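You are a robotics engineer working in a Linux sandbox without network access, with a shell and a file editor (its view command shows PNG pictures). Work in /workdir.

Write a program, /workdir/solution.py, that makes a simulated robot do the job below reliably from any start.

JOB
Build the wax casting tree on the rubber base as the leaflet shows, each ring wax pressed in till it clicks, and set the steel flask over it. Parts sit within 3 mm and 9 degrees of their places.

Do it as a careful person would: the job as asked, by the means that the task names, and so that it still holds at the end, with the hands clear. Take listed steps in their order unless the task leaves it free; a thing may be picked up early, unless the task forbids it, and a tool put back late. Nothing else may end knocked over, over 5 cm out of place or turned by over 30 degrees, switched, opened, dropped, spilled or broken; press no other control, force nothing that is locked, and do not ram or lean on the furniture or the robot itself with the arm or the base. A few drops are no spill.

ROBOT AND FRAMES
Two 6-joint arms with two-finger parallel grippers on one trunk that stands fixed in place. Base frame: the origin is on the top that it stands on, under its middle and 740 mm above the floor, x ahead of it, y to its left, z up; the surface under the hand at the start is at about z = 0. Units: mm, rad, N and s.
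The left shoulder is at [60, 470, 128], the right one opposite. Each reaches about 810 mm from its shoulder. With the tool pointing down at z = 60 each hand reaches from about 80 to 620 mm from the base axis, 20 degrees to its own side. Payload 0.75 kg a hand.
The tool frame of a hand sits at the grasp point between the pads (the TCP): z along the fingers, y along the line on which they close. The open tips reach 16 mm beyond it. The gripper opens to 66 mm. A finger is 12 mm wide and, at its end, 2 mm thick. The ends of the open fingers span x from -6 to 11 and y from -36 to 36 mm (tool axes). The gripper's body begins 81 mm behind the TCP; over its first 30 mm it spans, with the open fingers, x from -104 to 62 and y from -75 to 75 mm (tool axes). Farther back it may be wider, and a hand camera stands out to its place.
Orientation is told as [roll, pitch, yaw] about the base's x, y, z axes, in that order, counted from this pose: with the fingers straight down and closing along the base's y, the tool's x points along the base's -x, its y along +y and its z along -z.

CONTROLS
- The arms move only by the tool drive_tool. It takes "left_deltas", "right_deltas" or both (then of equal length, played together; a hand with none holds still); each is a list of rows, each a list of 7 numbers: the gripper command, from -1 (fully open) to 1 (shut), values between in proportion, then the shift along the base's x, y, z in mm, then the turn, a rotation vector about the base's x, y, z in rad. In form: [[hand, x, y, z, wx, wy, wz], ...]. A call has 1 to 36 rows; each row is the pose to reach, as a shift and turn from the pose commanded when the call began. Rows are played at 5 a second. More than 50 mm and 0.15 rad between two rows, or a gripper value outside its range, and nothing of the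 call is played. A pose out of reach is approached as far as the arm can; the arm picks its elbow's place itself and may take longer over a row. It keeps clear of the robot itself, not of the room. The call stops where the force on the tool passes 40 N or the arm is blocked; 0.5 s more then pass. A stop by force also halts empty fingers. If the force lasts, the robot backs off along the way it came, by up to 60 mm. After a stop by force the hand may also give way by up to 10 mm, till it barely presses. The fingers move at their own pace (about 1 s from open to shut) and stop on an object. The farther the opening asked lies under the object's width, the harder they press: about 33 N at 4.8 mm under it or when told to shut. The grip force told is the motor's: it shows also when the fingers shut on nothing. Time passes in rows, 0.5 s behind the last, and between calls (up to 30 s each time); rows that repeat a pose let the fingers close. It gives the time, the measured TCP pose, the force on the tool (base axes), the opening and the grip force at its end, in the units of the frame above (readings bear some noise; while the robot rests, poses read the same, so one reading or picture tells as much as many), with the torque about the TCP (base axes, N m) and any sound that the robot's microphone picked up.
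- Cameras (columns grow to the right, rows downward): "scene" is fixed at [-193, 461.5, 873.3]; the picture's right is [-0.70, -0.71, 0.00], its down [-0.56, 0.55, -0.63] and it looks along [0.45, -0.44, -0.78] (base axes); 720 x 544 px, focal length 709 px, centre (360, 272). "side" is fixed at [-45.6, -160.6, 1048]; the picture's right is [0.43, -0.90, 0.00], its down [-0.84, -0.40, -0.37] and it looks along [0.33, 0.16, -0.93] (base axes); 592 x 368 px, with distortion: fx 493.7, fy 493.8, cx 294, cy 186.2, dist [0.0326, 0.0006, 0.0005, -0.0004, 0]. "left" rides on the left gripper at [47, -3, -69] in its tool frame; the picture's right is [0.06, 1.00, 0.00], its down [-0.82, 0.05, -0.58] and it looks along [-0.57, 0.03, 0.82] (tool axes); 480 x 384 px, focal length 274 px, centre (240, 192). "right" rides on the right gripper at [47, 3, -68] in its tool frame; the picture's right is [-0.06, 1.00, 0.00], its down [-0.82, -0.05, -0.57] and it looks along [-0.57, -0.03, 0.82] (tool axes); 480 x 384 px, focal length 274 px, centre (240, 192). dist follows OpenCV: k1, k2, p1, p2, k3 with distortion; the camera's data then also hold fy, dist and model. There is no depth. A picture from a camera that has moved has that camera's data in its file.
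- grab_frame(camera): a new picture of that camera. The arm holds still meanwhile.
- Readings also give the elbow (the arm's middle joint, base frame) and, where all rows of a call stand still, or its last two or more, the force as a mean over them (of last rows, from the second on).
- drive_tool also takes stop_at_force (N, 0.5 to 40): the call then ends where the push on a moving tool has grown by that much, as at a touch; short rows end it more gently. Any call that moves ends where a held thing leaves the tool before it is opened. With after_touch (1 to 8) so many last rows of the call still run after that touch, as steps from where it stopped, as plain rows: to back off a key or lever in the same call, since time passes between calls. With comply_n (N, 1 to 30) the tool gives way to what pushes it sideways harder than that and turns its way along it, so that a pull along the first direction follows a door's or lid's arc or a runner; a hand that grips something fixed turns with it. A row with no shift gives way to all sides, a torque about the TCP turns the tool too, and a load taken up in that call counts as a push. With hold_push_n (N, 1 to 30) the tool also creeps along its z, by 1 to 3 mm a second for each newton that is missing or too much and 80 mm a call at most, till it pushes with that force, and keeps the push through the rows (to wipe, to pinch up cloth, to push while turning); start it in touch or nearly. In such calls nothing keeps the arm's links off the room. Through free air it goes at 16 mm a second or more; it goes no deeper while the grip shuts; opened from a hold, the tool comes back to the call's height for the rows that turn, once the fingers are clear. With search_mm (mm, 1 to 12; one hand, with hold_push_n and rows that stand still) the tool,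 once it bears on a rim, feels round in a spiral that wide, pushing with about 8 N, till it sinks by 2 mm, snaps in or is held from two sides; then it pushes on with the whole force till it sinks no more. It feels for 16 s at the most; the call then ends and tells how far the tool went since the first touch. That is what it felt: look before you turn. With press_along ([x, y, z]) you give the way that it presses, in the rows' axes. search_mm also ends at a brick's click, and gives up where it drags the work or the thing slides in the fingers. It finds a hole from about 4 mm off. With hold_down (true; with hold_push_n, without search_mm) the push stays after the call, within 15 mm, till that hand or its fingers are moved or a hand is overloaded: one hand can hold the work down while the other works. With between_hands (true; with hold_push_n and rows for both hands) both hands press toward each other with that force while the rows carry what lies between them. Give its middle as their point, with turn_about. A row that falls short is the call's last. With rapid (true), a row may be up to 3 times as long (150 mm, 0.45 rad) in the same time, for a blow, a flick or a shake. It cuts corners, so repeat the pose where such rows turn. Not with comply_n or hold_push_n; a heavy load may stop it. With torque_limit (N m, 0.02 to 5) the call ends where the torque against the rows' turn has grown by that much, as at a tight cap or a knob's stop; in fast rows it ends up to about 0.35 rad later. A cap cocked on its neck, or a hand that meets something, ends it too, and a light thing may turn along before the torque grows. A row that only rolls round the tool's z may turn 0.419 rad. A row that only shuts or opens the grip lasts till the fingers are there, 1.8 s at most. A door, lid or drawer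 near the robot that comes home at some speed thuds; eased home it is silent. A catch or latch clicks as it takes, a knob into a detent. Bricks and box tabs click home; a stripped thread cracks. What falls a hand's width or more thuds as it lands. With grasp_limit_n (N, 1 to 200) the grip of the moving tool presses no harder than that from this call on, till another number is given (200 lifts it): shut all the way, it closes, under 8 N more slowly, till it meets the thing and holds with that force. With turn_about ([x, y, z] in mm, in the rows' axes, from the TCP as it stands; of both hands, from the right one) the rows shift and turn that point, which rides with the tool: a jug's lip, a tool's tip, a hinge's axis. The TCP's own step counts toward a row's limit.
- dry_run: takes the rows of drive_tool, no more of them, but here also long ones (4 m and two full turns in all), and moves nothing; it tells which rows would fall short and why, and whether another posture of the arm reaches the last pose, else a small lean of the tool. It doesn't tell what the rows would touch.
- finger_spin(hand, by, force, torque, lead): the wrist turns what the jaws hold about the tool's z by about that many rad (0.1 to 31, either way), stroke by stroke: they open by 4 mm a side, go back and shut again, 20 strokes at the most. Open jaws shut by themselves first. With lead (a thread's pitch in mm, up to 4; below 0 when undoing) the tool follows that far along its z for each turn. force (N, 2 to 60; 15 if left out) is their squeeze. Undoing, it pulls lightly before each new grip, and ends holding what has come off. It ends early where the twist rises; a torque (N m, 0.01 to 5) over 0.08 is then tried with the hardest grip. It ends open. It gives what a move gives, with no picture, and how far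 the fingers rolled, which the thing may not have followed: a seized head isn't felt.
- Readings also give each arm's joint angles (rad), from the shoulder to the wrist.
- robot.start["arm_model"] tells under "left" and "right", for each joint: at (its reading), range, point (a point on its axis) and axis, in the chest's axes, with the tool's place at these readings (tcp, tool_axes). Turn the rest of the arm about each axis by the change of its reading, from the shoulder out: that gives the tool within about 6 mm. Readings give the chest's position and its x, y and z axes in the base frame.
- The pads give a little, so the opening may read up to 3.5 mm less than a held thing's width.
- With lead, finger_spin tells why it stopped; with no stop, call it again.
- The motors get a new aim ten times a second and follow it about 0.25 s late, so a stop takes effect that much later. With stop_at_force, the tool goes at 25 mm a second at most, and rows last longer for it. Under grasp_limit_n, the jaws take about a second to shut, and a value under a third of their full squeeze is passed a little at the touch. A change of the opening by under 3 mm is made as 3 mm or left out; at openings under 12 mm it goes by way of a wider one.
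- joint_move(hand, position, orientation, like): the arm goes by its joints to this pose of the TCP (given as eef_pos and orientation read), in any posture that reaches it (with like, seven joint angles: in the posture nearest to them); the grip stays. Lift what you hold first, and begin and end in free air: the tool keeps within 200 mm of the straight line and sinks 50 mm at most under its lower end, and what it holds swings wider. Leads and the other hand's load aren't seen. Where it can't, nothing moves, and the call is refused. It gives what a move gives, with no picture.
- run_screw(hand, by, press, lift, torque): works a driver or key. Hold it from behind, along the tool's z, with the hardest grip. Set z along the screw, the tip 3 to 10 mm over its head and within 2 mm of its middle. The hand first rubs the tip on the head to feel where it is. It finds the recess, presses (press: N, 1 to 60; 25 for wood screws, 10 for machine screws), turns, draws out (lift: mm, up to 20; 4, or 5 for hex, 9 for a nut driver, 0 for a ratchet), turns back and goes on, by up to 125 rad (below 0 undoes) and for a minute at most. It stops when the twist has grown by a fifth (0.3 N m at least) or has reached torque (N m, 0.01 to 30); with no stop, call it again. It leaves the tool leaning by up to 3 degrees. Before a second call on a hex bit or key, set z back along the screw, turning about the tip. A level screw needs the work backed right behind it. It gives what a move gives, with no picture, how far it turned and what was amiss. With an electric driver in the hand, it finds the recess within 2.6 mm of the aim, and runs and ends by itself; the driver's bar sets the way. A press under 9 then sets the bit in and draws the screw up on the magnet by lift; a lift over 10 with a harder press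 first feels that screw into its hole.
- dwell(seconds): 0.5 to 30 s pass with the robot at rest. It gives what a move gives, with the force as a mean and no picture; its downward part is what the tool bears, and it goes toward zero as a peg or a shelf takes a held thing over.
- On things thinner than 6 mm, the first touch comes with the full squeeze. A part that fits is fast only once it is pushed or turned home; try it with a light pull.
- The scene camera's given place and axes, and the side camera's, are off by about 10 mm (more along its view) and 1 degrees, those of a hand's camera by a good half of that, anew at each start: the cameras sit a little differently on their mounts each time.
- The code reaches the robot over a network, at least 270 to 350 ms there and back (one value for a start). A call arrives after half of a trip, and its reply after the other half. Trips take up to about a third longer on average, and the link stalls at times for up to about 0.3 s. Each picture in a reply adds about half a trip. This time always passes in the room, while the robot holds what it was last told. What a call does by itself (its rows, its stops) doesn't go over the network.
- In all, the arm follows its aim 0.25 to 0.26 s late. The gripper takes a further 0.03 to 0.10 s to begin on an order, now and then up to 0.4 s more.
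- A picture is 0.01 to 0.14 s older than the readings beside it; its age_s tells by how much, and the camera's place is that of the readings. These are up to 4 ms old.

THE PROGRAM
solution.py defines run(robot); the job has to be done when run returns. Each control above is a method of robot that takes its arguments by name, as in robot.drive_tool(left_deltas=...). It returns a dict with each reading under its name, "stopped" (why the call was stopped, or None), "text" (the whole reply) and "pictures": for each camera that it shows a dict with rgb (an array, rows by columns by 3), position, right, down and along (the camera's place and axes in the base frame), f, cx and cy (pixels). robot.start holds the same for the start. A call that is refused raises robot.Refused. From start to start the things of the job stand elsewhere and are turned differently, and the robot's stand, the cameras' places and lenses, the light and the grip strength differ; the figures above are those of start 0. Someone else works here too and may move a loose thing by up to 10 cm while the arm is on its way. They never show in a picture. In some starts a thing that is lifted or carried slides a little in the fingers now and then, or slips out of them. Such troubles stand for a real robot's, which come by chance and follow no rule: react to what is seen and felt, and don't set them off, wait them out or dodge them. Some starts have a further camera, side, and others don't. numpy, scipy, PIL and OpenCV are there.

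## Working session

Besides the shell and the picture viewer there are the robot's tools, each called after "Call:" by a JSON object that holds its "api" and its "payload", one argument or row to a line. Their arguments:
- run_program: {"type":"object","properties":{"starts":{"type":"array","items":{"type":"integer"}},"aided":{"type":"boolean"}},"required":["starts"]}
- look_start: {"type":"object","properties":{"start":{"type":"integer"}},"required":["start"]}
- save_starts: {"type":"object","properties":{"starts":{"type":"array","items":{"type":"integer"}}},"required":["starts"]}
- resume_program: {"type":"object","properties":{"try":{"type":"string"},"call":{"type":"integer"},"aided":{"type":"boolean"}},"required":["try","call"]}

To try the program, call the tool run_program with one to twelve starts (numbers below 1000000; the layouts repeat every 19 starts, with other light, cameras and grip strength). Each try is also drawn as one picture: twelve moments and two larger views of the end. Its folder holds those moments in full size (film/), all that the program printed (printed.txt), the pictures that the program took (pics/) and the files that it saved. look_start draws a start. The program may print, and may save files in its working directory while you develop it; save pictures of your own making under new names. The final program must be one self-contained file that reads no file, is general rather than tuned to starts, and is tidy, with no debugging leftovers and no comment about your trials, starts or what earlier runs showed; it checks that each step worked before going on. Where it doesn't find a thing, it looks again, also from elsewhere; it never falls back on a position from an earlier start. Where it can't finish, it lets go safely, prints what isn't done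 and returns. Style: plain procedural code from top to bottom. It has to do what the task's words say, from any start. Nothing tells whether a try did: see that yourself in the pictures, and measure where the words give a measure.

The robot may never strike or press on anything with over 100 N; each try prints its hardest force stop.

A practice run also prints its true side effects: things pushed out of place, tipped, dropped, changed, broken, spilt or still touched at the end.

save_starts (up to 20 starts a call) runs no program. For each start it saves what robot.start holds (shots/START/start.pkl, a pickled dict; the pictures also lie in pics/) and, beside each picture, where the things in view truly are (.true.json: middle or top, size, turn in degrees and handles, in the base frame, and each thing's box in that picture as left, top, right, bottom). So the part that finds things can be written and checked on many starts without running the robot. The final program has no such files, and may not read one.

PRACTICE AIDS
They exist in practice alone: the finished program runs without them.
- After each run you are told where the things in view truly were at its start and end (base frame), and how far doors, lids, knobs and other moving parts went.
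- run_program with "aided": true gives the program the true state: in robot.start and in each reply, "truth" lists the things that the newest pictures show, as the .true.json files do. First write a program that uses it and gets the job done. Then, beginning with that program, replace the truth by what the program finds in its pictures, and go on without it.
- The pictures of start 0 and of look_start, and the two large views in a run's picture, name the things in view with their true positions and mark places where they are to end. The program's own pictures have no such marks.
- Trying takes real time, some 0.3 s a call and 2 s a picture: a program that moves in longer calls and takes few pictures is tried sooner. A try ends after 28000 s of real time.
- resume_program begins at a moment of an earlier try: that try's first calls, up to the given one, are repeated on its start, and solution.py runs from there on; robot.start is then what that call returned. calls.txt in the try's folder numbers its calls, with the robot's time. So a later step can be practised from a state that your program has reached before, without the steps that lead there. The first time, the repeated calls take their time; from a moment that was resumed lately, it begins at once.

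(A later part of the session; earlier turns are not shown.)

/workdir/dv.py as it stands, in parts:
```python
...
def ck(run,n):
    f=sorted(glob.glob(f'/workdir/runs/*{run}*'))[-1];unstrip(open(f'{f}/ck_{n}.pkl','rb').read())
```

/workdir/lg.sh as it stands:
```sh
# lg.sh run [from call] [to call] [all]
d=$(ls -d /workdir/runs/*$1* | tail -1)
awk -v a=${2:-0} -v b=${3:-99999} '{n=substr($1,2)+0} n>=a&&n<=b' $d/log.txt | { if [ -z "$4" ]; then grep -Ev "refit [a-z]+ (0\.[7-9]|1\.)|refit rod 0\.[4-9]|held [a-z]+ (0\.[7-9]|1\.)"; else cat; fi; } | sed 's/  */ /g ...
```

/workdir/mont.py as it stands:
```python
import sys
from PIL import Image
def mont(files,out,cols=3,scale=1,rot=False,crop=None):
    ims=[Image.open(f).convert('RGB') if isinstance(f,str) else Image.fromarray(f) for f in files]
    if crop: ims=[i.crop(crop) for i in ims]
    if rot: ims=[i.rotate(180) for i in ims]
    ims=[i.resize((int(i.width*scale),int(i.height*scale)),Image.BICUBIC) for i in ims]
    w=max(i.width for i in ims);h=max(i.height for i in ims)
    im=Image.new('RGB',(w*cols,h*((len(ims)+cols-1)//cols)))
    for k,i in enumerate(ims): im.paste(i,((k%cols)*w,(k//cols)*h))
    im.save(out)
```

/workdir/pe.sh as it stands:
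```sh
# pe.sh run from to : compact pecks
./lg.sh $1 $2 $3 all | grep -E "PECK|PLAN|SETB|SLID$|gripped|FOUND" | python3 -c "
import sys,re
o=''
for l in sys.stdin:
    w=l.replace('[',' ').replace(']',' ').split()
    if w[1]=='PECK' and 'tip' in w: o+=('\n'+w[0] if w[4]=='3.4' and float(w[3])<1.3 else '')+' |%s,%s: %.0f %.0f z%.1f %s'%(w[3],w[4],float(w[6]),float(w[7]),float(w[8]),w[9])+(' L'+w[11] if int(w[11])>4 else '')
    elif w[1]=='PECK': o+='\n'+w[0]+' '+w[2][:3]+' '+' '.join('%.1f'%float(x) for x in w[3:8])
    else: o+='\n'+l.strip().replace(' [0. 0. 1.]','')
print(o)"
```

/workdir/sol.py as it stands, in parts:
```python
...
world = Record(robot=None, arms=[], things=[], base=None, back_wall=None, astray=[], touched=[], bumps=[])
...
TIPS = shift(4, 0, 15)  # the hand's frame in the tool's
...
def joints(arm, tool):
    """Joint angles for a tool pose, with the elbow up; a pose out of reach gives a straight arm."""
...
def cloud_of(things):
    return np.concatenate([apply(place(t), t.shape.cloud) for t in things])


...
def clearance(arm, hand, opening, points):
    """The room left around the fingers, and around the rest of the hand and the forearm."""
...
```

View /workdir/pics/m.png

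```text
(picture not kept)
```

```bash
cd /workdir && ./pe.sh 051_start170 100 215; ./lg.sh 051_start170 100 260 all | grep "refit blue 0.[0-6]" | cut -c1-100; cat > t65.py <<'EOF'
from dv import *
ck('051_start170',590);arm=world.arms[1];print(arm.T,arm.read,joints(arm,arm.read),arm.reply['right_orientation'],arm.reply['right_joint angles'])
for t in world.things:
    if t.kind in('post','pedestal'): print(t.kind,clearance(arm,arm.T,21,cloud_of([t])),clearance(arm,arm.read@TIPS,21,cloud_of([t])))
print(arm.reply['text'][:900])
EOF
./py t65.py; grep -h "robot's body" runs/0[345]*/replies.txt | awk '{print $6,$7,$8}' | cut -c1-22 | uniq | head -20 | tr '\n' ' '
```

```text
#103 run 0.1 -1.2 -6.4 0.1 -0.6
#109 PLAN blue left 63 lying [240. 0. 4.] 21.3 [-0. -0.71 -0.71]
#120 gripped blue 21.1 8.1 [0.2 0.12 0.03 0.11 -0.13 0.02]
#129 PLAN blue right 48 None [2.18 -121.98 46.4 ] 21.3 [-0. -0.81 -0.58]
#141 gripped blue 21.2 5.1 [1.02 0.01 0.87 0.24 0.1 0.15]
#154 |0.3,3.4: -1 -0 z-3.4 t1 |0.3,5.3: -1 0 z-5.1 t0
#159 PLAN blue left 32 None [40.36 -113.18 46.07] 7.2 [0.25 0. -0.97]
#169 gripped blue 6.5 24.1 [1.18 -0.21 -0.8 -0.04 -0.06 -0.13]
#180 |0.3,3.4: 0 0 z-6.5 t1
#183 PLAN blue left 44 lying [240. -40. 4.] 21.3 [-0. -0.71 -0.71]
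#192 gripped blue 21.1 7.8 [0.77 0.38 -1.58 0.08 -0.08 -0.12]
#202 PLAN blue right 27 None [13.49 -159.76 46.54] 21.3 [-0. -0.81 -0.58]
#214 gripped blue 21.2 5.3 [0.41 -0.5 1.09 0.02 0.11 0.34]
[[  0.01   0.97   0.25 -35.59]
 [  0.86  -0.14   0.5  -54.34]
 [  0.52   0.21  -0.83  16.03]
 [  0.     0.     0.     1.  ]] [[ -0.02   0.96   0.28 -37.  ]
 [  0.86  -0.13   0.49 -67.  ]
 [  0.51   0.25  -0.83  26.  ]
 [  0.     0.     0.     1.  ]] [ 2.03  0.24  2.12 -0.92  0.63 -1.9 ] [0.29, 0.53, -1.552] [2.033, 0.244, 0.0, 2.121, -0.923, 0.627, -1.892]
post (np.float64(3.749331592183217), np.float64(14.32355794246614)) (np.float64(4.850278586494332), np.float64(14.958549836845718))
pedestal (np.float64(99.0), np.float64(49.905886463374586)) (np.float64(99.0), np.float64(49.52762316325147))
pedestal (np.float64(99.0), np.float64(49.905886463374586)) (np.float64(99.0), np.float64(49.52762316325147))
time: 1411.8
left_eef_pos: [337.3, 460.3, 258.0]
left_orientation: [0.014, 0.031, 0.061]
left_ft_force: [0.3, 0.8, -0.3]
left_torque: [0.0, 0.03, 0.01]
left_opening: 27.2
left_finger_force: 0.0
left_joint angles: [0.042, -0.244, 0.0, 1.735, -0.01, 1.686, 0.103]
left_elbow: [45.1, 470.8, 434.0]
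right_eef_pos: [-37.0, -67.0, 26.0]
right_orientation: [0.29, 0.53, -1.552]
right_ft_force: [-0.4, 2.8, -0.6]
right_torque: [-0.12, -0.15, -0.24]
right_opening: 21.2
right_finger_force: 0.1
right_joint angles: [2.033, 0.244, 0.0, 2.121, -0.923, 0.627, -1.892]
right_elbow: [2.0, -353.1, 405.0]
right hand out of reach, approached as far as the arm can: row 1 (row 1: the arm would meet the robot's body; short by 6.0 mm and 0.0 rad)
right joints allow a turn about the tool's z of: [0.873, 0.0]
chest position: [-0.1, 0.1, 127.9]
chest axes: [[1.0, 0.0, 0.0], [0.0, 1.0, 0.0], [0.0, 0.0, 1.0]]
[209.8, 418.9, 35.6] [208.2, 418.1, 38.2] [205.3, 419.7, 41.2] [202.8, 420.3, 44.2] [200.7, 421.3, 46.9] [199.9, 421.6, 46.8] [193.9, 422.1, 61.8] [182.9, 424.1, 88.2] [181.3, 427.2, 100.0] [176.9, 427.8, 100.1] [174.5, 430.2, 100.0] [-56.4, -70.9, 177.9] [-56.5, -72.3, 183.0] [-56.6, -73.7, 188.8] [-57.2, -74.7, 193.3] [-57.1, -76.1, 197.0] [-57.6, -76.8, 200.5] [-57.6, -78.1, 202.8] [-57.6, -78.8, 206.0] [-57.1, -80.4, 208.8] 
```

```bash
cd /workdir && wc -l src/* && cat src/p8*
```

```text
     8 src/blue.py
    53 src/dev.py
    26 src/drop.py
    24 src/e1.py
    26 src/e2.py
    19 src/e3.py
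     3 src/full.py
   271 src/p1.py
   250 src/p2.py
   184 src/p3.py
   249 src/p4.py
   152 src/p5.py
   276 src/p6.py
   394 src/p7.py
   522 src/p8.py
    13 src/resume.py
    12 src/surv.py
  2482 total
# ---------------------------------------------------------------- handling

# Sideways offsets at which a tight fit is tried, one after another.
PROBES = np.r_[0 * circle(2), .6 * circle(5)[[0, 2, 4, 1, 3]], 0 * circle(1), 1.1 * circle(7)][:, :2]


def lift(arm, height, step=6.):
    steer(arm, shift(z=height) @ arm.T, step, free=False)


def room_for_fingers(pic, way):
    """Updates what lies close to a loose thing from a picture; tells whether the grasp still has room."""
    spot = way.thing.T[:2, 3]
    for thing in all_but(way.thing):
        if thing.colour and thing.owner is None and norm(cloud_of([thing])[:, :2] - spot).min() < 45:
            refit(pic, thing, 6)
    return clearance(way.arm, way.thing.T @ way.grasp.T, way.opening, surroundings(spot, way.thing))[0] > -2


def take_hold(way):
    """Lowers the fingers around a thing, correcting by sight on the way, and closes them."""
    def hand(distance):
        return shift(*distance * way.entry) @ place(thing) @ grasp.T

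    arm, thing, grasp = way.arm, way.thing, way.grasp
    top, world.touched = ((cloud_of([thing]) - hand(0)[:3, 3]) @ way.entry).max(), [thing]
    set_opening(arm, way.opening)
    visit(arm, hand(top + 32))
    for distance, slide, tolerance in ((top + 11, 25, 2), (4, 0, 1.2), (0, 0, .9)):
        pic = watch(arm, thing, slide)
        if thing.owner is None and not room_for_fingers(pic, way):
            raise Trouble(f'the fingers have no room around the {title(thing)}')
        settle_at(arm, hand(distance), tolerance, free=distance > 0)
        if arm.force[2] > PRESSING if distance else norm(apply(inv(arm.T), hand(0)[:3, 3]) * [1, 0, 1]) > 5:
            steer(arm, hand(top + 15))
            raise Trouble(f'the fingers did not get around the {title(thing)}')
    frail = thing.kind in RINGS + ('spacer',)  # thin wax cracks in a firm or hasty grip
    for _ in range(4):
        set_opening(arm, 0, grasp_limit_n=7 if frail else 200)
        if arm.opening < grasp.width + 1:
            break
        lift(arm, .7)
    log('gripped', thing.kind, arm.opening, arm.reply[arm.name + '_finger_force'], diff(inv(arm.T) @ hand(0), np.eye(4)) * DEG)
    if not -2.5 < arm.opening - grasp.width < 1.5:
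        raise Trouble(f'the fingers did not close on the {title(thing)}')
    if frail:
        set_opening(arm, 0, grasp_limit_n=12)
    thing.width = arm.opening


def pick_up(way):
    """Takes a thing, lifts it, and checks that it shows in the fingers."""
    arm, thing = way.arm, way.thing
    thing.tried.append(way.grasp.T)
    take_hold(way)
    offset = diff(inv(arm.T) @ thing.T @ way.grasp.T, np.eye(4)) * [1, 0, 1, 0, 1, 0]  # the fingers centre the rest
    thing.T = thing.gripped = nudge(np.eye(4), offset) @ way.grasp.skew @ inv(way.grasp.T)
    vars(thing).update(owner=arm, host=None, rest=None, clicks=0, presses=0, tried=[])
    steer(arm, shift(*32 * way.exit / way.exit[2]) @ arm.T, free=False)
    watch(arm)


def let_go(arm, thing, owner):
    """Opens the fingers as far as there is room and draws them straight up, clear of what they held."""
    points, width = surroundings(arm.T[:2, 3], thing), max(arm.opening, thing.width)
    gaps = np.array([5, 7.5, 10])
    rooms = np.minimum.accumulate([clearance(arm, arm.T, width + gap, points)[0] for gap in gaps])
    set_opening(arm, width + gaps[np.minimum(gaps / 2, rooms + 1.5).argmax()])
    put(thing, place(thing), owner)
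    lift(arm, cloud_of(tree() if owner else [thing])[:, 2].max() + 18 - arm.T[2, 3], 4)


def set_down(arm, thing, T):
    """Lowers a held thing to the table in about this pose, and lets go."""
    visit(arm, shift(z=30) @ T @ inv(thing.T))
    refit_held(look(arm), thing)
    settle_at(arm, shift(z=4) @ T @ inv(thing.T), 1.5)
    steer(arm, shift(z=-1) @ T @ inv(thing.T), 3, free=False)
    let_go(arm, thing, None)
    thing.T = T
    come_to_rest(thing)
    if not thing.rest:
        search(thing)


def get_rid_of(arm, thing):
    """Sets a held thing down on a free spot, as near to a good resting pose as the hand can turn it."""
    lies, best = np.array([lie for _, lie in good_rests(thing.kind)]), (np.inf, None)
    turns = [turn(z=yaw) @ lie for lie in lies for yaw in ROUND]
    turns += [grasp.T @ turn(x=aside) @ thing.T for aside in (0, .3, -.3, .7, -.7)
              for grasp in fan(shift(), ROUND, np.linspace(-1.1, 1.1, 23), 0)]
    turns = sorted(((50 * norm(lies[:, 2, :3] - T[2, :3]).min(), T) for T in turns), key=first)
    for rank, spot in enumerate(free_spots(thing, arm.T)[::3]):
        points = surroundings(spot, thing)
        for price, T in turns:
            if price + rank / 2 + 6 > best[0]:
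                break
            body = apply(T, thing.shape.cloud)
            T = shift(*spot - body.mean(0)[:2], .5 - body[:, 2].min()) @ T
            cost = pose_cost(arm, T @ inv(thing.T), arm.opening + 12, points, 35, .8)
            best = min(best, (price + rank / 2 + cost, T), key=first)
    if best[0] == np.inf:
        raise Trouble(f'there is no room to set the {title(thing)} down')
    set_down(arm, thing, best[1])


def home(parent, seat):
    """Where a part belongs. Rings follow their runner's hub, but not the slack in its turn."""
    if parent.kind == 'runner':
        return pose(world.base.T[:3, :3], place(parent)[:3, 3]) @ seat
    return world.base.T @ (seat if parent is world.base else parent.seat @ seat)


def mouth(kind, parent, seat):
    """The thing that a part goes into or over, and the part's pose when it just begins to."""
    if kind in ('runner', 'spacer'):
        rod = next(t for t in tree() if t.kind == 'rod')
        return rod, upright(place(rod) @ shift(z=76))
    entry = place(parent) @ seat @ shift(z=dict(rod=16, flask=10.5).get(kind, STEM_TIP - COLLAR))
    return parent, pose(upright(world.base.T @ seat)[:3, :3], entry[:3, 3])


def stops(kind):
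    """The heights above the mouth at which the hand stops to look."""
    return (118, 102, 80, 40, 12) if kind == 'flask' else (26, 12)


def fit_seat(arm, thing, parent, seat, rise=0.):
    """The seat for a held part; for a ring, turned as far as the hand needs room.

    Before the approach, which begins higher by rise, the part's pose comes to count from its like side that suits best.
    """
    points, goal, found = surroundings(world.base.T[:2, 3], thing), home(parent, seat), []
    limit = (PI / 2 if rise else .2) * (thing.kind in RINGS)
    for S in SYMMETRIES[thing.kind][:None if rise else 1]:
        grip = inv(thing.T @ S)
        behind_rod = stem_hidden(thing, goal, goal @ grip @ arm.camera)[1]
        for swivel in np.linspace(-limit, limit, 2 * round(25 * limit) + 1):
            hand = goal @ turn(z=swivel) @ grip
            cost = min(30 * slack + pose_cost(arm, hand, arm.opening, points, rise, slack) for slack in (0, .5, 1))
            found.append((cost + swivel_cost(thing, swivel) + 70 * behind_rod, S, swivel))
    cost, S, swivel = min(found, key=first)
    if cost == np.inf:
        raise Trouble(f'the {title(thing)} cannot be mounted the way that it is held')
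    thing.T, thing.gripped = thing.T @ S, thing.gripped @ S
    if cost > 30 or swivel: log('SEAT', f'{cost:.0f} {swivel:.2f}')
    return seat @ turn(z=swivel)


def peek(pic, guide, over):
    """Looks at what a part goes into, from the nearest pose at which the fingers and their load leave it in sight."""
    def merit(hand):
        eye = amended(pic, T=hand @ arm.camera)
        shown = sample(clear, project(eye, marks)[None], cv2.INTER_NEAREST).mean()
        return min(shown, enough) - .002 * norm(hand[:3, 3] - over[:3, 3])

    arm, clear, points = pic.arm, free_sight(pic), obstacles(pic.arm)
    kind, near = load(arm)[0].kind, cKDTree(points)
    if guide.kind == 'rod':
        marks, enough = apply(place(guide), (5.5 if kind in RINGS else 7) * circle(12) + 76 * UP), 1
    elif kind == 'rod':
        marks, enough = apply(guide.T, 8 * circle(12) + 22 * UP), 1
    else:
        marks, enough = cloud_of([guide]), .35 * (kind in RINGS)
    views = [shift(x, y, z) @ over for x, y in grid(-27, 27, -27, 27, 1.5) for z in (0, 18)]
    view = next(T for T in sorted(views, key=merit, reverse=True)
                if apart(T, over) < 1 or route_room(arm, [T], points, near)[0] > 3)
    settle_at(arm, view, 2.5)
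    pic = watch(arm, guide, 12)
    if kind == 'rod':
        find_hole(pic)
    log('PEEK', diff(view, over)[:3])
    if apart(view, over) > 3:
        steer(arm, shift(z=-4) @ over)
    return pic


def sink(arm, goal):
    """Lowers the hand gently; tells whether it got as deep as the goal."""
    for _ in range(2):
        steer(arm, goal, 2.2, free=False)
        if arm.T[2, 3] < goal[2, 3] + 1.3:
            return True
    return False


def ease_down(arm, goal):
    """Lowers the hand by millimetres to the goal, or till what it holds bears on its seat, too lightly to click."""
    for z in np.arange(arm.T[2, 3] - goal[2, 3] - 1, -3, -1):
        log('EASE', f'{z:.1f}', diff(arm.T, goal)[:3], arm.force)
        if not 0 < arm.T[2, 3] - goal[2, 3] < z + 3.6 or arm.force[2] > 8:
            break
        steer(arm, shift(z=z) @ goal, free=False)


def feel_in(arm, thing, guide, entry, start):
    """Lowers a part from the hand's pose start into or over something firm; tells whether it went on."""
    ring = thing.kind in RINGS
    settle_at(arm, shift(z=3.5) @ start, .7, 4)
    if sink(arm, shift(z=-3.5) @ start):
        if ring:
            ease_down(arm, shift(z=-7) @ start)
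        else:
            sink(arm, shift(z=-6.3) @ start)
    watch(arm, None if guide.kind == 'rod' else guide)
    offset = diff(place(thing), entry())
    log('PECK', thing.kind, offset * DEG, arm.force)
    return offset[2] < (-5.2 if ring else -4.7) and norm(offset[:2]) < 2.7 and norm(offset[3:5]) < .12


def feel_socket(arm, ring, runner, seat, start, play):
    """Lowers a ring's stem into a runner's socket; tells whether it shows in there, within play of the middle.

    The stem, half hidden by the band, seems to lie a little beyond where it is.
    A runner is loose on the rod: a stem that jams tips it, and slips in when it is drawn toward the hub.
    """
    sight = (place(ring) - arm.T @ arm.camera)[:3, 3] * [1, 1, 0]
    beyond = sight / norm(sight) * (1.3 if ring.width > 15 else .4)
    inward = -world.base.T[:3, :2] @ seat[:2, 3] / BRANCH
    draw, depth = .3, 3.4
    settle_at(arm, shift(*beyond + draw * inward + 3.5 * UP) @ start, .9, 4)
    while draw < 3 and depth < 8:
        steer(arm, shift(*beyond + draw * inward - depth * UP) @ start, 2.2, free=False)
        watch(arm, runner)
        tip = apply(inv(place(runner)), apply(place(ring), -STEM_TIP * UP) - beyond) - seat[:3, 3] + COLLAR * UP
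        tipped = -place(runner)[:3, 2] @ inward
        log('PECK', ring.kind, f'{draw:.1f} {depth:.1f} tip', tip, f't{tipped * 57:.0f} lean {57 * norm(place(ring)[:2, 2]):.0f}', np.r_[diff(arm.T, start)[:3] @ inward, diff(arm.T, start)[2]])
        if norm(tip[:2]) > 4 or norm(place(ring)[:2, 2]) > .17 or tipped > .065 and tip[2] > -1.3:
            break
        if tipped > .065:
            draw, depth = draw + 1, min(depth, 4.8)
        elif tip[2] < (-3 if depth > 6.4 else -4.2):
            return norm(tip[:2]) < play
        else:
            depth += min(5.3 + tip[2], 2)
    return False


def let_down(arm, thing, goal):
    """Slides a part that has gone on down to its seat."""
    for _ in range(6):
        height = place(thing)[2, 3] - goal[2, 3]
        if height < 1 or thing.kind in RINGS:
            break
        steer(arm, shift(z=max(height - 20, -2)) @ goal @ inv(thing.T), 3, free=False)
        log('SLIDE', thing.kind, diff(place(thing), goal) * DEG, arm.force)


def insert(arm, thing, parent, seat):
    """Lines a held part up over its place, feels it in with light touches, lets it down and lets go."""
    def entry():
        return mouth(thing.kind, parent, seat)[1]

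    def hand(height, probe=(0, 0)):
        return shift(*probe, height) @ entry() @ inv(thing.T)

    guide, heights = mouth(thing.kind, parent, seat)[0], stops(thing.kind)
    seat = fit_seat(arm, thing, parent, seat, entry()[2, 3] + heights[0] - home(parent, seat)[2, 3])
    visit(arm, hand(heights[0] + 4))
    pic = watch(arm, world.base if guide.kind == 'rod' else guide, 25)
    for height in heights[1:-1]:
        settle_at(arm, hand(height), 1.5)
        watch(arm, guide)
    for probe in PROBES:
        seat = fit_seat(arm, thing, parent, seat)
        pic = peek(pic, guide, hand(heights[-1]))
        seat = fit_seat(arm, thing, parent, seat)
        if guide.kind == 'runner':
            if feel_socket(arm, thing, guide, seat, hand(0, 1.6 * probe), 1.6 + 2.2 * norm(probe)):
                break
        elif feel_in(arm, thing, guide, entry, hand(0, probe)):
            let_down(arm, thing, home(parent, seat))
            break
        lift(arm, 10)
    else:
        raise Trouble(f'the {title(thing)} does not go in')
    thing.host, thing.seat = parent, shift(*seat[:3, 3])
    let_go(arm, thing, parent)
    thing.T = thing.seat @ turn(z=yaw_of(thing.T))
    watch(arm, thing, 12)


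def straighten(ring):
    """Takes a mounted ring from above and sets it, with what it is fixed to, square with the base."""
    parent, seat = ring.owner, ring.seat
    way, S, remainder = plan_twist(ring, home(parent, seat))
    take_hold(way)
    ring.T = ring.T @ S
    arm, height, gripped = way.arm, way.arm.T[2, 3] - .5, inv(way.arm.T) @ place(ring)
    for _ in range(3):
        watch(arm, ring)
        error = diff(home(parent, seat) @ turn(z=-remainder), place(ring)) * [1, 1, 0, 0, 0, 1]
        log('STRAIGHTEN', error * DEG)
        if norm(error * [1, 1, 0, 0, 0, 30]) < 1:
            break
        grip, error[2] = inv(place(ring)) @ arm.T, height - arm.T[2, 3]
        steer(arm, nudge(place(ring), error) @ grip, 2, free=False)
        if ring.clicks < 1 and arm.T[2, 3] > height + 3.5:  # drawn out of its socket
            log('DRAWN OUT')
            vars(ring).update(owner=arm, T=gripped, gripped=gripped)
            lift(arm, 20)
            return insert(arm, ring, parent, seat)
        ring.T = seat @ turn(z=yaw_of(inv(place(parent)) @ arm.T @ inv(grip)))
    let_go(arm, ring, parent)


def askew(ring):
    """Whether a mounted ring is too far from its place, or too much turned in its socket."""
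    error = diff(place(ring), home(ring.owner, ring.seat))
    log('ASKEW?', ring.kind, error * DEG, np.degrees(yaw_of(ring.T)))
    return norm(error[:2]) > 1.8 or ring.clicks < 1 and abs(ring.T[1, 0]) > .06


def hover_over(rings):
    """Brings a fingertip over each of two opposite rings, or both over one; gives the arm and its pose on the tops."""
    x, y = rings[0].seat[:2, 3]
    opening, yaws = (2 * BRANCH - 1.5, np.arctan2(y, x) + ROUND[3::6]) if len(rings) > 1 else (3, ROUND[::3])
    top = shift(*np.mean([apply(place(r), r.shape.cloud.max(0) * UP) for r in rings], 0)) @ turn(z=yaw_of(world.base.T))
    points = surroundings(top[:2, 3], *rings)
    cost, arm, G = min(((pose_cost(arm, top @ G, opening, points, 45) + .003 * apart(arm.T, top), arm, G)
                        for arm in world.arms for yaw in yaws for tilt in TILTS
                        for G in [turn(z=yaw) @ turn(y=tilt) @ DOWN @ shift(x=4.9 * np.sign(tilt))]),
                       key=first)
    if cost == np.inf:
        raise Trouble('neither arm can press the rings in')
    visit(arm, shift(z=max(100 - top[2, 3], 25)) @ top @ G)
    set_opening(arm, opening)
    return arm, G


def ring_tops(arm, rings, slide=0):
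    """Looks at the rings; gives the pose midway between their tops."""
    pic = watch(arm, rings[0], slide)
    if not refit(pic, rings[-1]):
        watch(arm, rings[-1], slide)
    tops = [apply(place(ring), ring.shape.cloud.max(0) * UP) for ring in rings]
    return shift(*np.mean(tops, 0)) @ turn(z=yaw_of(place(rings[0].owner)))


def clicks_due(rings):
    return int(sum(1 - ring.clicks for ring in rings))


def bear_down(arm, rings):
    """Pushes straight down, harder step by step, till the rings click; gives up if the tree begins to lean."""
    touch, q = arm.T, joints(arm, arm.aim)
    most_force, most_drift = 12 + 10 * len(rings) + rings[0].presses, 1.6 + .7 * rings[0].presses
    for _ in range(22):
        drift = diff(touch, arm.T) * [1, 1, 0, 1, 1, 1]
        log('PRESS', diff(arm.T, touch) * DEG, arm.force, arm.reply.get('heard'))
        if not clicks_due(rings) or arm.force[2] > most_force or norm(drift[:2]) > most_drift:
            break
        q = q + .6 * (joints_for(arm, nudge(arm.T, drift)) - joints_for(arm, arm.T))
        q = q - jacobian(arm, q, arm.T[:3, 3])[2] * (3 if arm.force[2] < 30 else 2) / STIFFNESS
        move(arm, [q] * 3)
    move(arm, [aim_for(arm, shift(z=1) @ arm.T)], 3)


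def press(rings):
    """Presses rings in till they click. Opposite rings are pressed together, as one alone would tip the runner."""
    if all(ring.clicks == 1 or ring.presses > 4 for ring in rings):
        return
    for attempt in range(7):
        arm, G = hover_over(rings)
        top = ring_tops(arm, rings, 25)
        crooked = sorted(filter(askew, rings), key=lambda ring: -abs(ring.T[1, 0]))
        if not crooked or attempt > 2 and abs(crooked[0].T[1, 0]) < .1 or attempt == 6:
            break
        straighten(crooked[0])
    steer(arm, shift(z=9) @ top @ G)
    top = ring_tops(arm, rings)
    settle_at(arm, shift(z=3.5) @ top @ G, .8, 4)
    world.touched = [ring for ring in rings if ring.clicks < 1]
    for ring in rings:
        ring.presses += 1
    steer(arm, shift(z=-2) @ top @ G, 2.5, free=False)
    bear_down(arm, rings)
    lift(arm, max(100 - top[2, 3], 25))
    if clicks_due(rings):
        raise Trouble(f'a {title(rings[0])} did not click')
    for ring in rings:
        ring.clicks = 1
    ring_tops(arm, rings, 12)
    if askew(rings[0]):
        straighten(rings[0])


# ---------------------------------------------------------------- the job

def mount(kind, colour, parent, seat):
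    """Fetches a part, by way of a spot on the table if need be, and puts it in its seat."""
    if any(t.kind == kind and np.array_equal(t.seat[:, 3], seat[:, 3]) for t in load(parent)):
        return
    for _ in range(6):
        for arm in world.arms:
            for thing in load(arm)[:1]:
                if (thing.kind, thing.colour) == (kind, colour):
                    insert(arm, thing, parent, seat)
                    checkpoint('mounted')
                    return
                get_rid_of(arm, thing)
        rise = mouth(kind, parent, seat)[1][2, 3] + stops(kind)[0] - home(parent, seat)[2, 3]
        fallen = [t for t in loose(kind, colour) if not t.rest]  # best fetched before the tree grows over them
        plan = plan_step(fallen or loose(kind, colour), home(parent, seat), rise)
        log('PLAN', kind, plan.arm.name, f'{plan.cost:.0f}', plan.rest, plan.goal is not None and plan.goal[:3, 3], plan.grasp.width, plan.grasp.T[:3, 2], plan.exit)
        pick_up(plan)
        checkpoint('picked')
        if plan.rest:
            set_down(plan.arm, plan.thing, plan.goal)
        elif plan.goal is None:
            get_rid_of(plan.arm, plan.thing)
    raise Trouble(f'no good grip was found on the {colour} part')


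def study_base():
    """Finds how the square hole in the base is turned, and from which side the tree is best built."""
    for arm, view in views_around(apply(world.base.T, 22 * UP), 3):
        visit(arm, view)
        if find_hole(watch(arm, world.base, 25)):
            return choose_front()
    raise Trouble('the hole in the base does not show')


def check_tree():
    """Looks the tree over from three sides: every ring has to show in its seat, and the top has to stand square."""
    seen = [t for pic in pictures_from(views_around(apply(world.base.T, 70 * UP), 3)) for t in pic.shown]
    unseen = [t for t in all_but(*seen) if t.kind in RINGS and t.owner]
    if unseen:
        mark_astray(*unseen)
        raise Trouble(f'a {title(unseen[0])} does not show in its seat')
    crooked = [ring for ring in load(part('runner', 'yellow')) if askew(ring)]
    if len(crooked) > 1:
        straighten(crooked[0])


def build_tree():
    """Does those of the leaflet's steps that are not yet done, in their order."""
    base, rod = world.base, part('rod', 'red')
    if not load(base) and not rod.owner:
        study_base()
    mount('rod', 'red', base, shift(z=6))
    for colour, ring_colour, height in (('orange', 'blue', 22), ('yellow', 'green', 68)):
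        if colour == 'yellow':
            mount('spacer', 'red', rod, shift(z=28))
        mount('runner', colour, base, shift(z=height))
        runner = part('runner', colour)
        for socket in SOCKETS:
            mount(ring_colour, ring_colour, runner, shift(*socket, 12 + COLLAR))
        for axis in (0, 1):
            press([ring for ring in load(runner) if ring.seat[axis, 3]])
    mount('purple', 'purple', rod, shift(z=76 + COLLAR) @ QUARTERS[1])  # crosswise, the fingers have room
    press([part('purple', 'purple')])
    if part('flask', 'steel').owner is None:
        check_tree()
    mount('flask', 'steel', base, shift(z=6))


def free_hands():
    """Notes what has left the fingers, lets go of what they hold in vain, and draws the hands up."""
    for arm in world.arms:
        if has_lost_hold(arm):
            thing = load(arm)[0]
            put(thing, place(thing), None)
            mark_astray(thing)
        if not load(arm) and arm.grip > .99:
            set_opening(arm, arm.opening + 12)
        if arm.T[2, 3] < 130:
            lift(arm, 30)


def recover(after_setback):
    """Finds again whatever has gone astray; if nothing has, a held part is set down to be taken anew."""
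    work = min((arm.T for arm in world.arms), key=lambda T: T[2, 3])
    free_hands()
    if after_setback and not world.astray:
        for arm in filter(load, world.arms):
            get_rid_of(arm, load(arm)[0])
        check_surroundings(work)
    while world.astray:
        search(world.astray[0])
        del world.astray[0]


def progress():
    """The number of seats taken and clicks heard so far."""
    return sum(t.clicks + (t.seat is not None) for t in world.things)


def clear_hands():
    """Sets down what the hands still hold, and parks the arms."""
    for arm in world.arms * 2:
        try:
            free_hands()
            for thing in load(arm)[:1]:
                get_rid_of(arm, thing)
            park(arm)
        except (Trouble, ValueError) as trouble:
            print(f'Setback: {trouble}.')


def run(robot):
    """Works on till the job is done, or till setbacks no longer lead to progress."""
    world.robot = robot
    world.arms = [new_arm(name, robot.start) for name in ('left', 'right')]
    setbacks = []
    while len(setbacks) < 40 and setbacks.count(progress()) < 8:
        try:
            if world.base is None:
                survey()
            recover(bool(setbacks))
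            build_tree()
            break
        except (Trouble, ValueError) as trouble:
            print(f'Setback: {trouble}.')
            log('SETBACK', trouble, '' if isinstance(trouble, Trouble) else __import__('traceback').format_exc())
            checkpoint('setback')
            setbacks.append(progress())
    clear_hands()
    seated = [(t.kind, t.colour) for t in (tree() if world.base else []) if t.clicks == 1 or t.kind not in RINGS]
    undone = [f'{count - seated.count(key)} {title(new_thing(*key, None))}'
              for key, count in WANTED.items() if seated.count(key) < count]
    print(f'Not done; still to be seated: {", ".join(undone)}.' if undone else 'The tree stands in its flask.')
```

```bash
cd /workdir && cat src/p3* && cat ed.py
```

```text
# ---------------------------------------------------------------- arms

UPPER_ARM, FOREARM, TOOL_LENGTH = np.array([59.5, 0, 300]), 300., 199.75
JOINT_LOW = np.array([-3., -1.7, .42, -2.9, .25, -2.95])
JOINT_HIGH = np.array([3., 1.19, 3., 2.9, 2.15, 2.95])
# How far the joints end beyond their aim after a falling and after a rising move: unloaded, and more per N m.
USUAL_LAG = np.array([[2, 5, 0, 2, 4, 2], [-2, -2, -3, -2, -2, -2]]) / 1e3
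LOAD_LAG = np.array([[0, 3.6, 4, 12, 9, 0], [0, 1.1, 1, 12, 9, 0]]) / 1e3
STIFFNESS = np.array([43, 265, 227, 10, 37, 10]) * 1e3
PRESSING = 15  # an upward force beyond what the joints' friction alone shows
MOST_ROWS = 36
TIPS = shift(4, 0, 15)  # the hand's frame in the tool's
DOWN = turn(y=PI)


def camera_pose(shot):
    u, _, v = np.linalg.svd(np.c_[shot['right'], shot['down'], shot['along']])
    return pose(u @ v, shot['position'])


def tool_reading(name, reply):
    return pose(Rotation.from_euler('xyz', reply[name + '_orientation']).as_matrix(), reply[name + '_eef_pos']) @ DOWN


def new_arm(name, start):
    """errors holds 6 joint offsets, 4 joint sags per N m, and a nudge of the hand on the wrist."""
    read = tool_reading(name, start)
    shot = start['pictures'].get(name) or world.robot.grab_frame(camera=name)['pictures'][name]
    camera = inv(read) @ camera_pose(shot)
    shoulder = np.add(start['arm_model'][name]['point'][1], start['chest position'])
    arm = Record(name=name, shoulder=shoulder, side=np.sign(shoulder[1]), errors=np.zeros(16), cast=np.ones(3),
                 camera=inv(TIPS) @ camera, aim=read, aim_known=False, grip=-1., lag=USUAL_LAG.copy(), owner=None)
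    take_readings(arm, start)
    return arm


def joints(arm, tool):
    """Joint angles for a tool pose, with the elbow up; a pose out of reach gives a straight arm."""
    wrist = apply(tool, [0, 0, -TOOL_LENGTH]) - arm.shoulder
    upper, crook = norm(UPPER_ARM), np.arctan2(UPPER_ARM[0], UPPER_ARM[2])
    bend = np.arccos(np.clip((wrist @ wrist - upper ** 2 - FOREARM ** 2) / (2 * upper * FOREARM), -1, 1))
    lean = np.arctan2(norm(wrist[:2]), wrist[2]) - np.arctan2(FOREARM * np.sin(bend), upper + FOREARM * np.cos(bend))
    waist = np.arctan2(wrist[1], wrist[0])
    M = turn(y=-lean - bend) @ turn(z=-waist) @ tool
    return np.array([waist, lean - crook, bend + crook, np.arctan2(M[1, 2], M[0, 2]),
                     np.arccos(np.clip(M[2, 2], -1, 1)), np.arctan2(M[2, 1], -M[2, 0])])


def chain(arm, q):
    """A point on each joint's axis, the axes, and the tool's pose."""
    frames = [shift(*arm.shoulder) @ turn(z=q[0])]
    for link in (turn(y=q[1]), shift(*UPPER_ARM) @ turn(y=q[2]), shift(z=FOREARM) @ turn(z=q[3]),
                 turn(y=q[4]), turn(z=q[5])):
        frames.append(frames[-1] @ link)
    frames = np.array(frames)
    return frames[:, :3, 3], frames[range(6), :3, [2, 1, 1, 2, 1, 2]], frames[5] @ shift(z=TOOL_LENGTH)


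def jacobian(arm, q, point):
    origins, axes, _ = chain(arm, q)
    return np.r_[np.cross(axes, point - origins).T, axes.T]


def weight_torques(arm, q):
    """What the arm's own weight puts on each joint, in N m."""
    origins, axes, tool = chain(arm, q)
    torque = np.zeros(6)
    for n, mass, centre in ((2, .8, .3 * origins[1] + .7 * origins[2]), (3, .75, .4 * origins[2] + .6 * origins[3]),
                            (6, .85, apply(tool, [-12, 0, -115]))):
        torque[:n] += np.cross(axes[:n], centre - origins[:n])[:, 2] * -.00981 * mass
    return torque


def lags(arm, q):
    return arm.lag + LOAD_LAG * weight_torques(arm, q)


def error_terms(arm, q):
    """How the joint offsets and the sag under the arm's own weight add to the joint angles."""
    return np.c_[np.eye(6), np.diag(weight_torques(arm, q))[:, 1:5]]


def true_hand(arm, read):
    """Where the hand truly is when the tool reads this pose."""
    q = joints(arm, read)
    return chain(arm, q + error_terms(arm, q) @ arm.errors[:10])[2] @ nudge(TIPS, arm.errors[10:])


def joints_for(arm, hand):
    """The joint readings at which the hand truly has this pose."""
    q = joints(arm, hand @ inv(nudge(TIPS, arm.errors[10:])))
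    return q - error_terms(arm, q) @ arm.errors[:10]


def aim_for(arm, hand):
    """The joint angles to ask for, so that the hand comes near this pose from any side."""
    q = joints_for(arm, hand)
    return q - lags(arm, q).mean(0)


def joint_room(arm, hand):
    """How far the joints stay from their limits."""
    q = joints(arm, hand @ inv(TIPS)) - arm.errors[:6]
    return min((q - JOINT_LOW).min(), (JOINT_HIGH - q).min())


def take_readings(arm, reply):
    arm.reply, arm.read, arm.opening = reply, tool_reading(arm.name, reply), reply[arm.name + '_opening']
    arm.force = np.array(reply.get(arm.name + '_mean force', reply[arm.name + '_ft_force']))
    arm.T = true_hand(arm, arm.read)


def has_lost_hold(arm):
    return any(arm.opening < max(thing.width - 3, 1.2) or 'left the tool' in str(arm.reply['stopped'])
               for thing in load(arm)[:1])


def listen(heard):
    """Shares the clicks that were heard out among the things that the fingers work on."""
    clicks = heard.count('snap') + heard.count('click') - heard.count('pop')
    for thing in world.touched:
        thing.clicks = np.clip(thing.clicks + clicks / len(world.touched), 0, 1)


def drive(arm, aims, **settings):
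    """Plays tool poses as rows."""
    for batch in [aims[k:k + MOST_ROWS] for k in range(0, len(aims), MOST_ROWS)]:
        rows = [[arm.grip, *diff(aim, arm.aim).tolist()] for aim in batch]
        try:
            take_readings(arm, world.robot.drive_tool(**{arm.name + '_deltas': rows}, **settings))
        except world.robot.Refused as refusal:
            raise Trouble(f'a move was refused: {refusal}')
        arm.aim = batch[-1]
        listen(str(arm.reply.get('heard')))
        if arm.reply['stopped'] or 'out of reach' in arm.reply['text']:
            arm.aim, arm.aim_known = arm.read, False
            raise Trouble(f'the {arm.name} arm did not get there: {arm.reply["stopped"] or "out of reach"}')


def pin_aim(arm):
    """Rows count from the commanded pose; an absolute move in free air makes that known again."""
    if not arm.aim_known:
        angles = Rotation.from_matrix((arm.aim @ DOWN)[:3, :3]).as_euler('xyz')
        try:
            take_readings(arm, world.robot.joint_move(hand=arm.name, position=arm.aim[:3, 3].tolist(),
                                                      orientation=angles.tolist(),
                                                      like=arm.reply[arm.name + '_joint angles']))
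            arm.aim_known = True
        except world.robot.Refused:
            pass


def move(arm, stations, step=40.):
    """Drives from the present aim through these joint angles, by at most step mm a row."""
    aims, q = [], joints(arm, arm.aim)
    for goal in stations:
        goal = np.clip(goal, JOINT_LOW - .025, JOINT_HIGH + .025)
        for n in range(1, 200):
            way = [chain(arm, q + (goal - q) * k / n)[2] for k in range(n + 1)]
            if all(norm(d[:3]) < step and norm(d[3:]) < .145 for d in map(diff, way[1:], way)):
                break
        aims, q = aims + way[1:], goal
    drive(arm, aims)


def set_opening(arm, opening, **settings):
    arm.grip = float(np.clip(1 - opening / 33, -1, 1))
    drive(arm, [arm.aim] * 2, **settings)


def look(arm):
    """A new picture from the hand's camera."""
    shot = world.robot.grab_frame(camera=arm.name)['pictures'][arm.name]
    pic = Record(arm=arm, rgb=shot['rgb'], f=shot['f'], centre=np.array([shot['cx'], shot['cy']]) - .5,
                 read=arm.read, opening=arm.opening)
    locate_camera(pic)
    return develop(pic)


def locate_camera(pic):
    pic.hand = true_hand(pic.arm, pic.read)
    pic.T = pic.hand @ pic.arm.camera


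def sub(f,a,b):
    f=f if '/' in f or '.' in f else f'/workdir/src/{f}.py'
    s=open(f).read(); assert s.count(a)==1,(f,a,s.count(a)); open(f,'w').write(s.replace(a,b))
def redef(f,name,text):
    import re
    f=f'/workdir/src/{f}.py'; s=open(f).read()
    m=re.search(r'^def '+name+r'\(.*?(?=^\S|\Z)(?<=\n\n\n)',s,re.S|re.M) or re.search(r'^def '+name+r'\(.*\Z',s,re.S|re.M)
    assert m,name
    open(f,'w').write(s[:m.start()]+(text.strip('\n')+'\n\n\n' if text.strip() else '')+s[m.end():])
```

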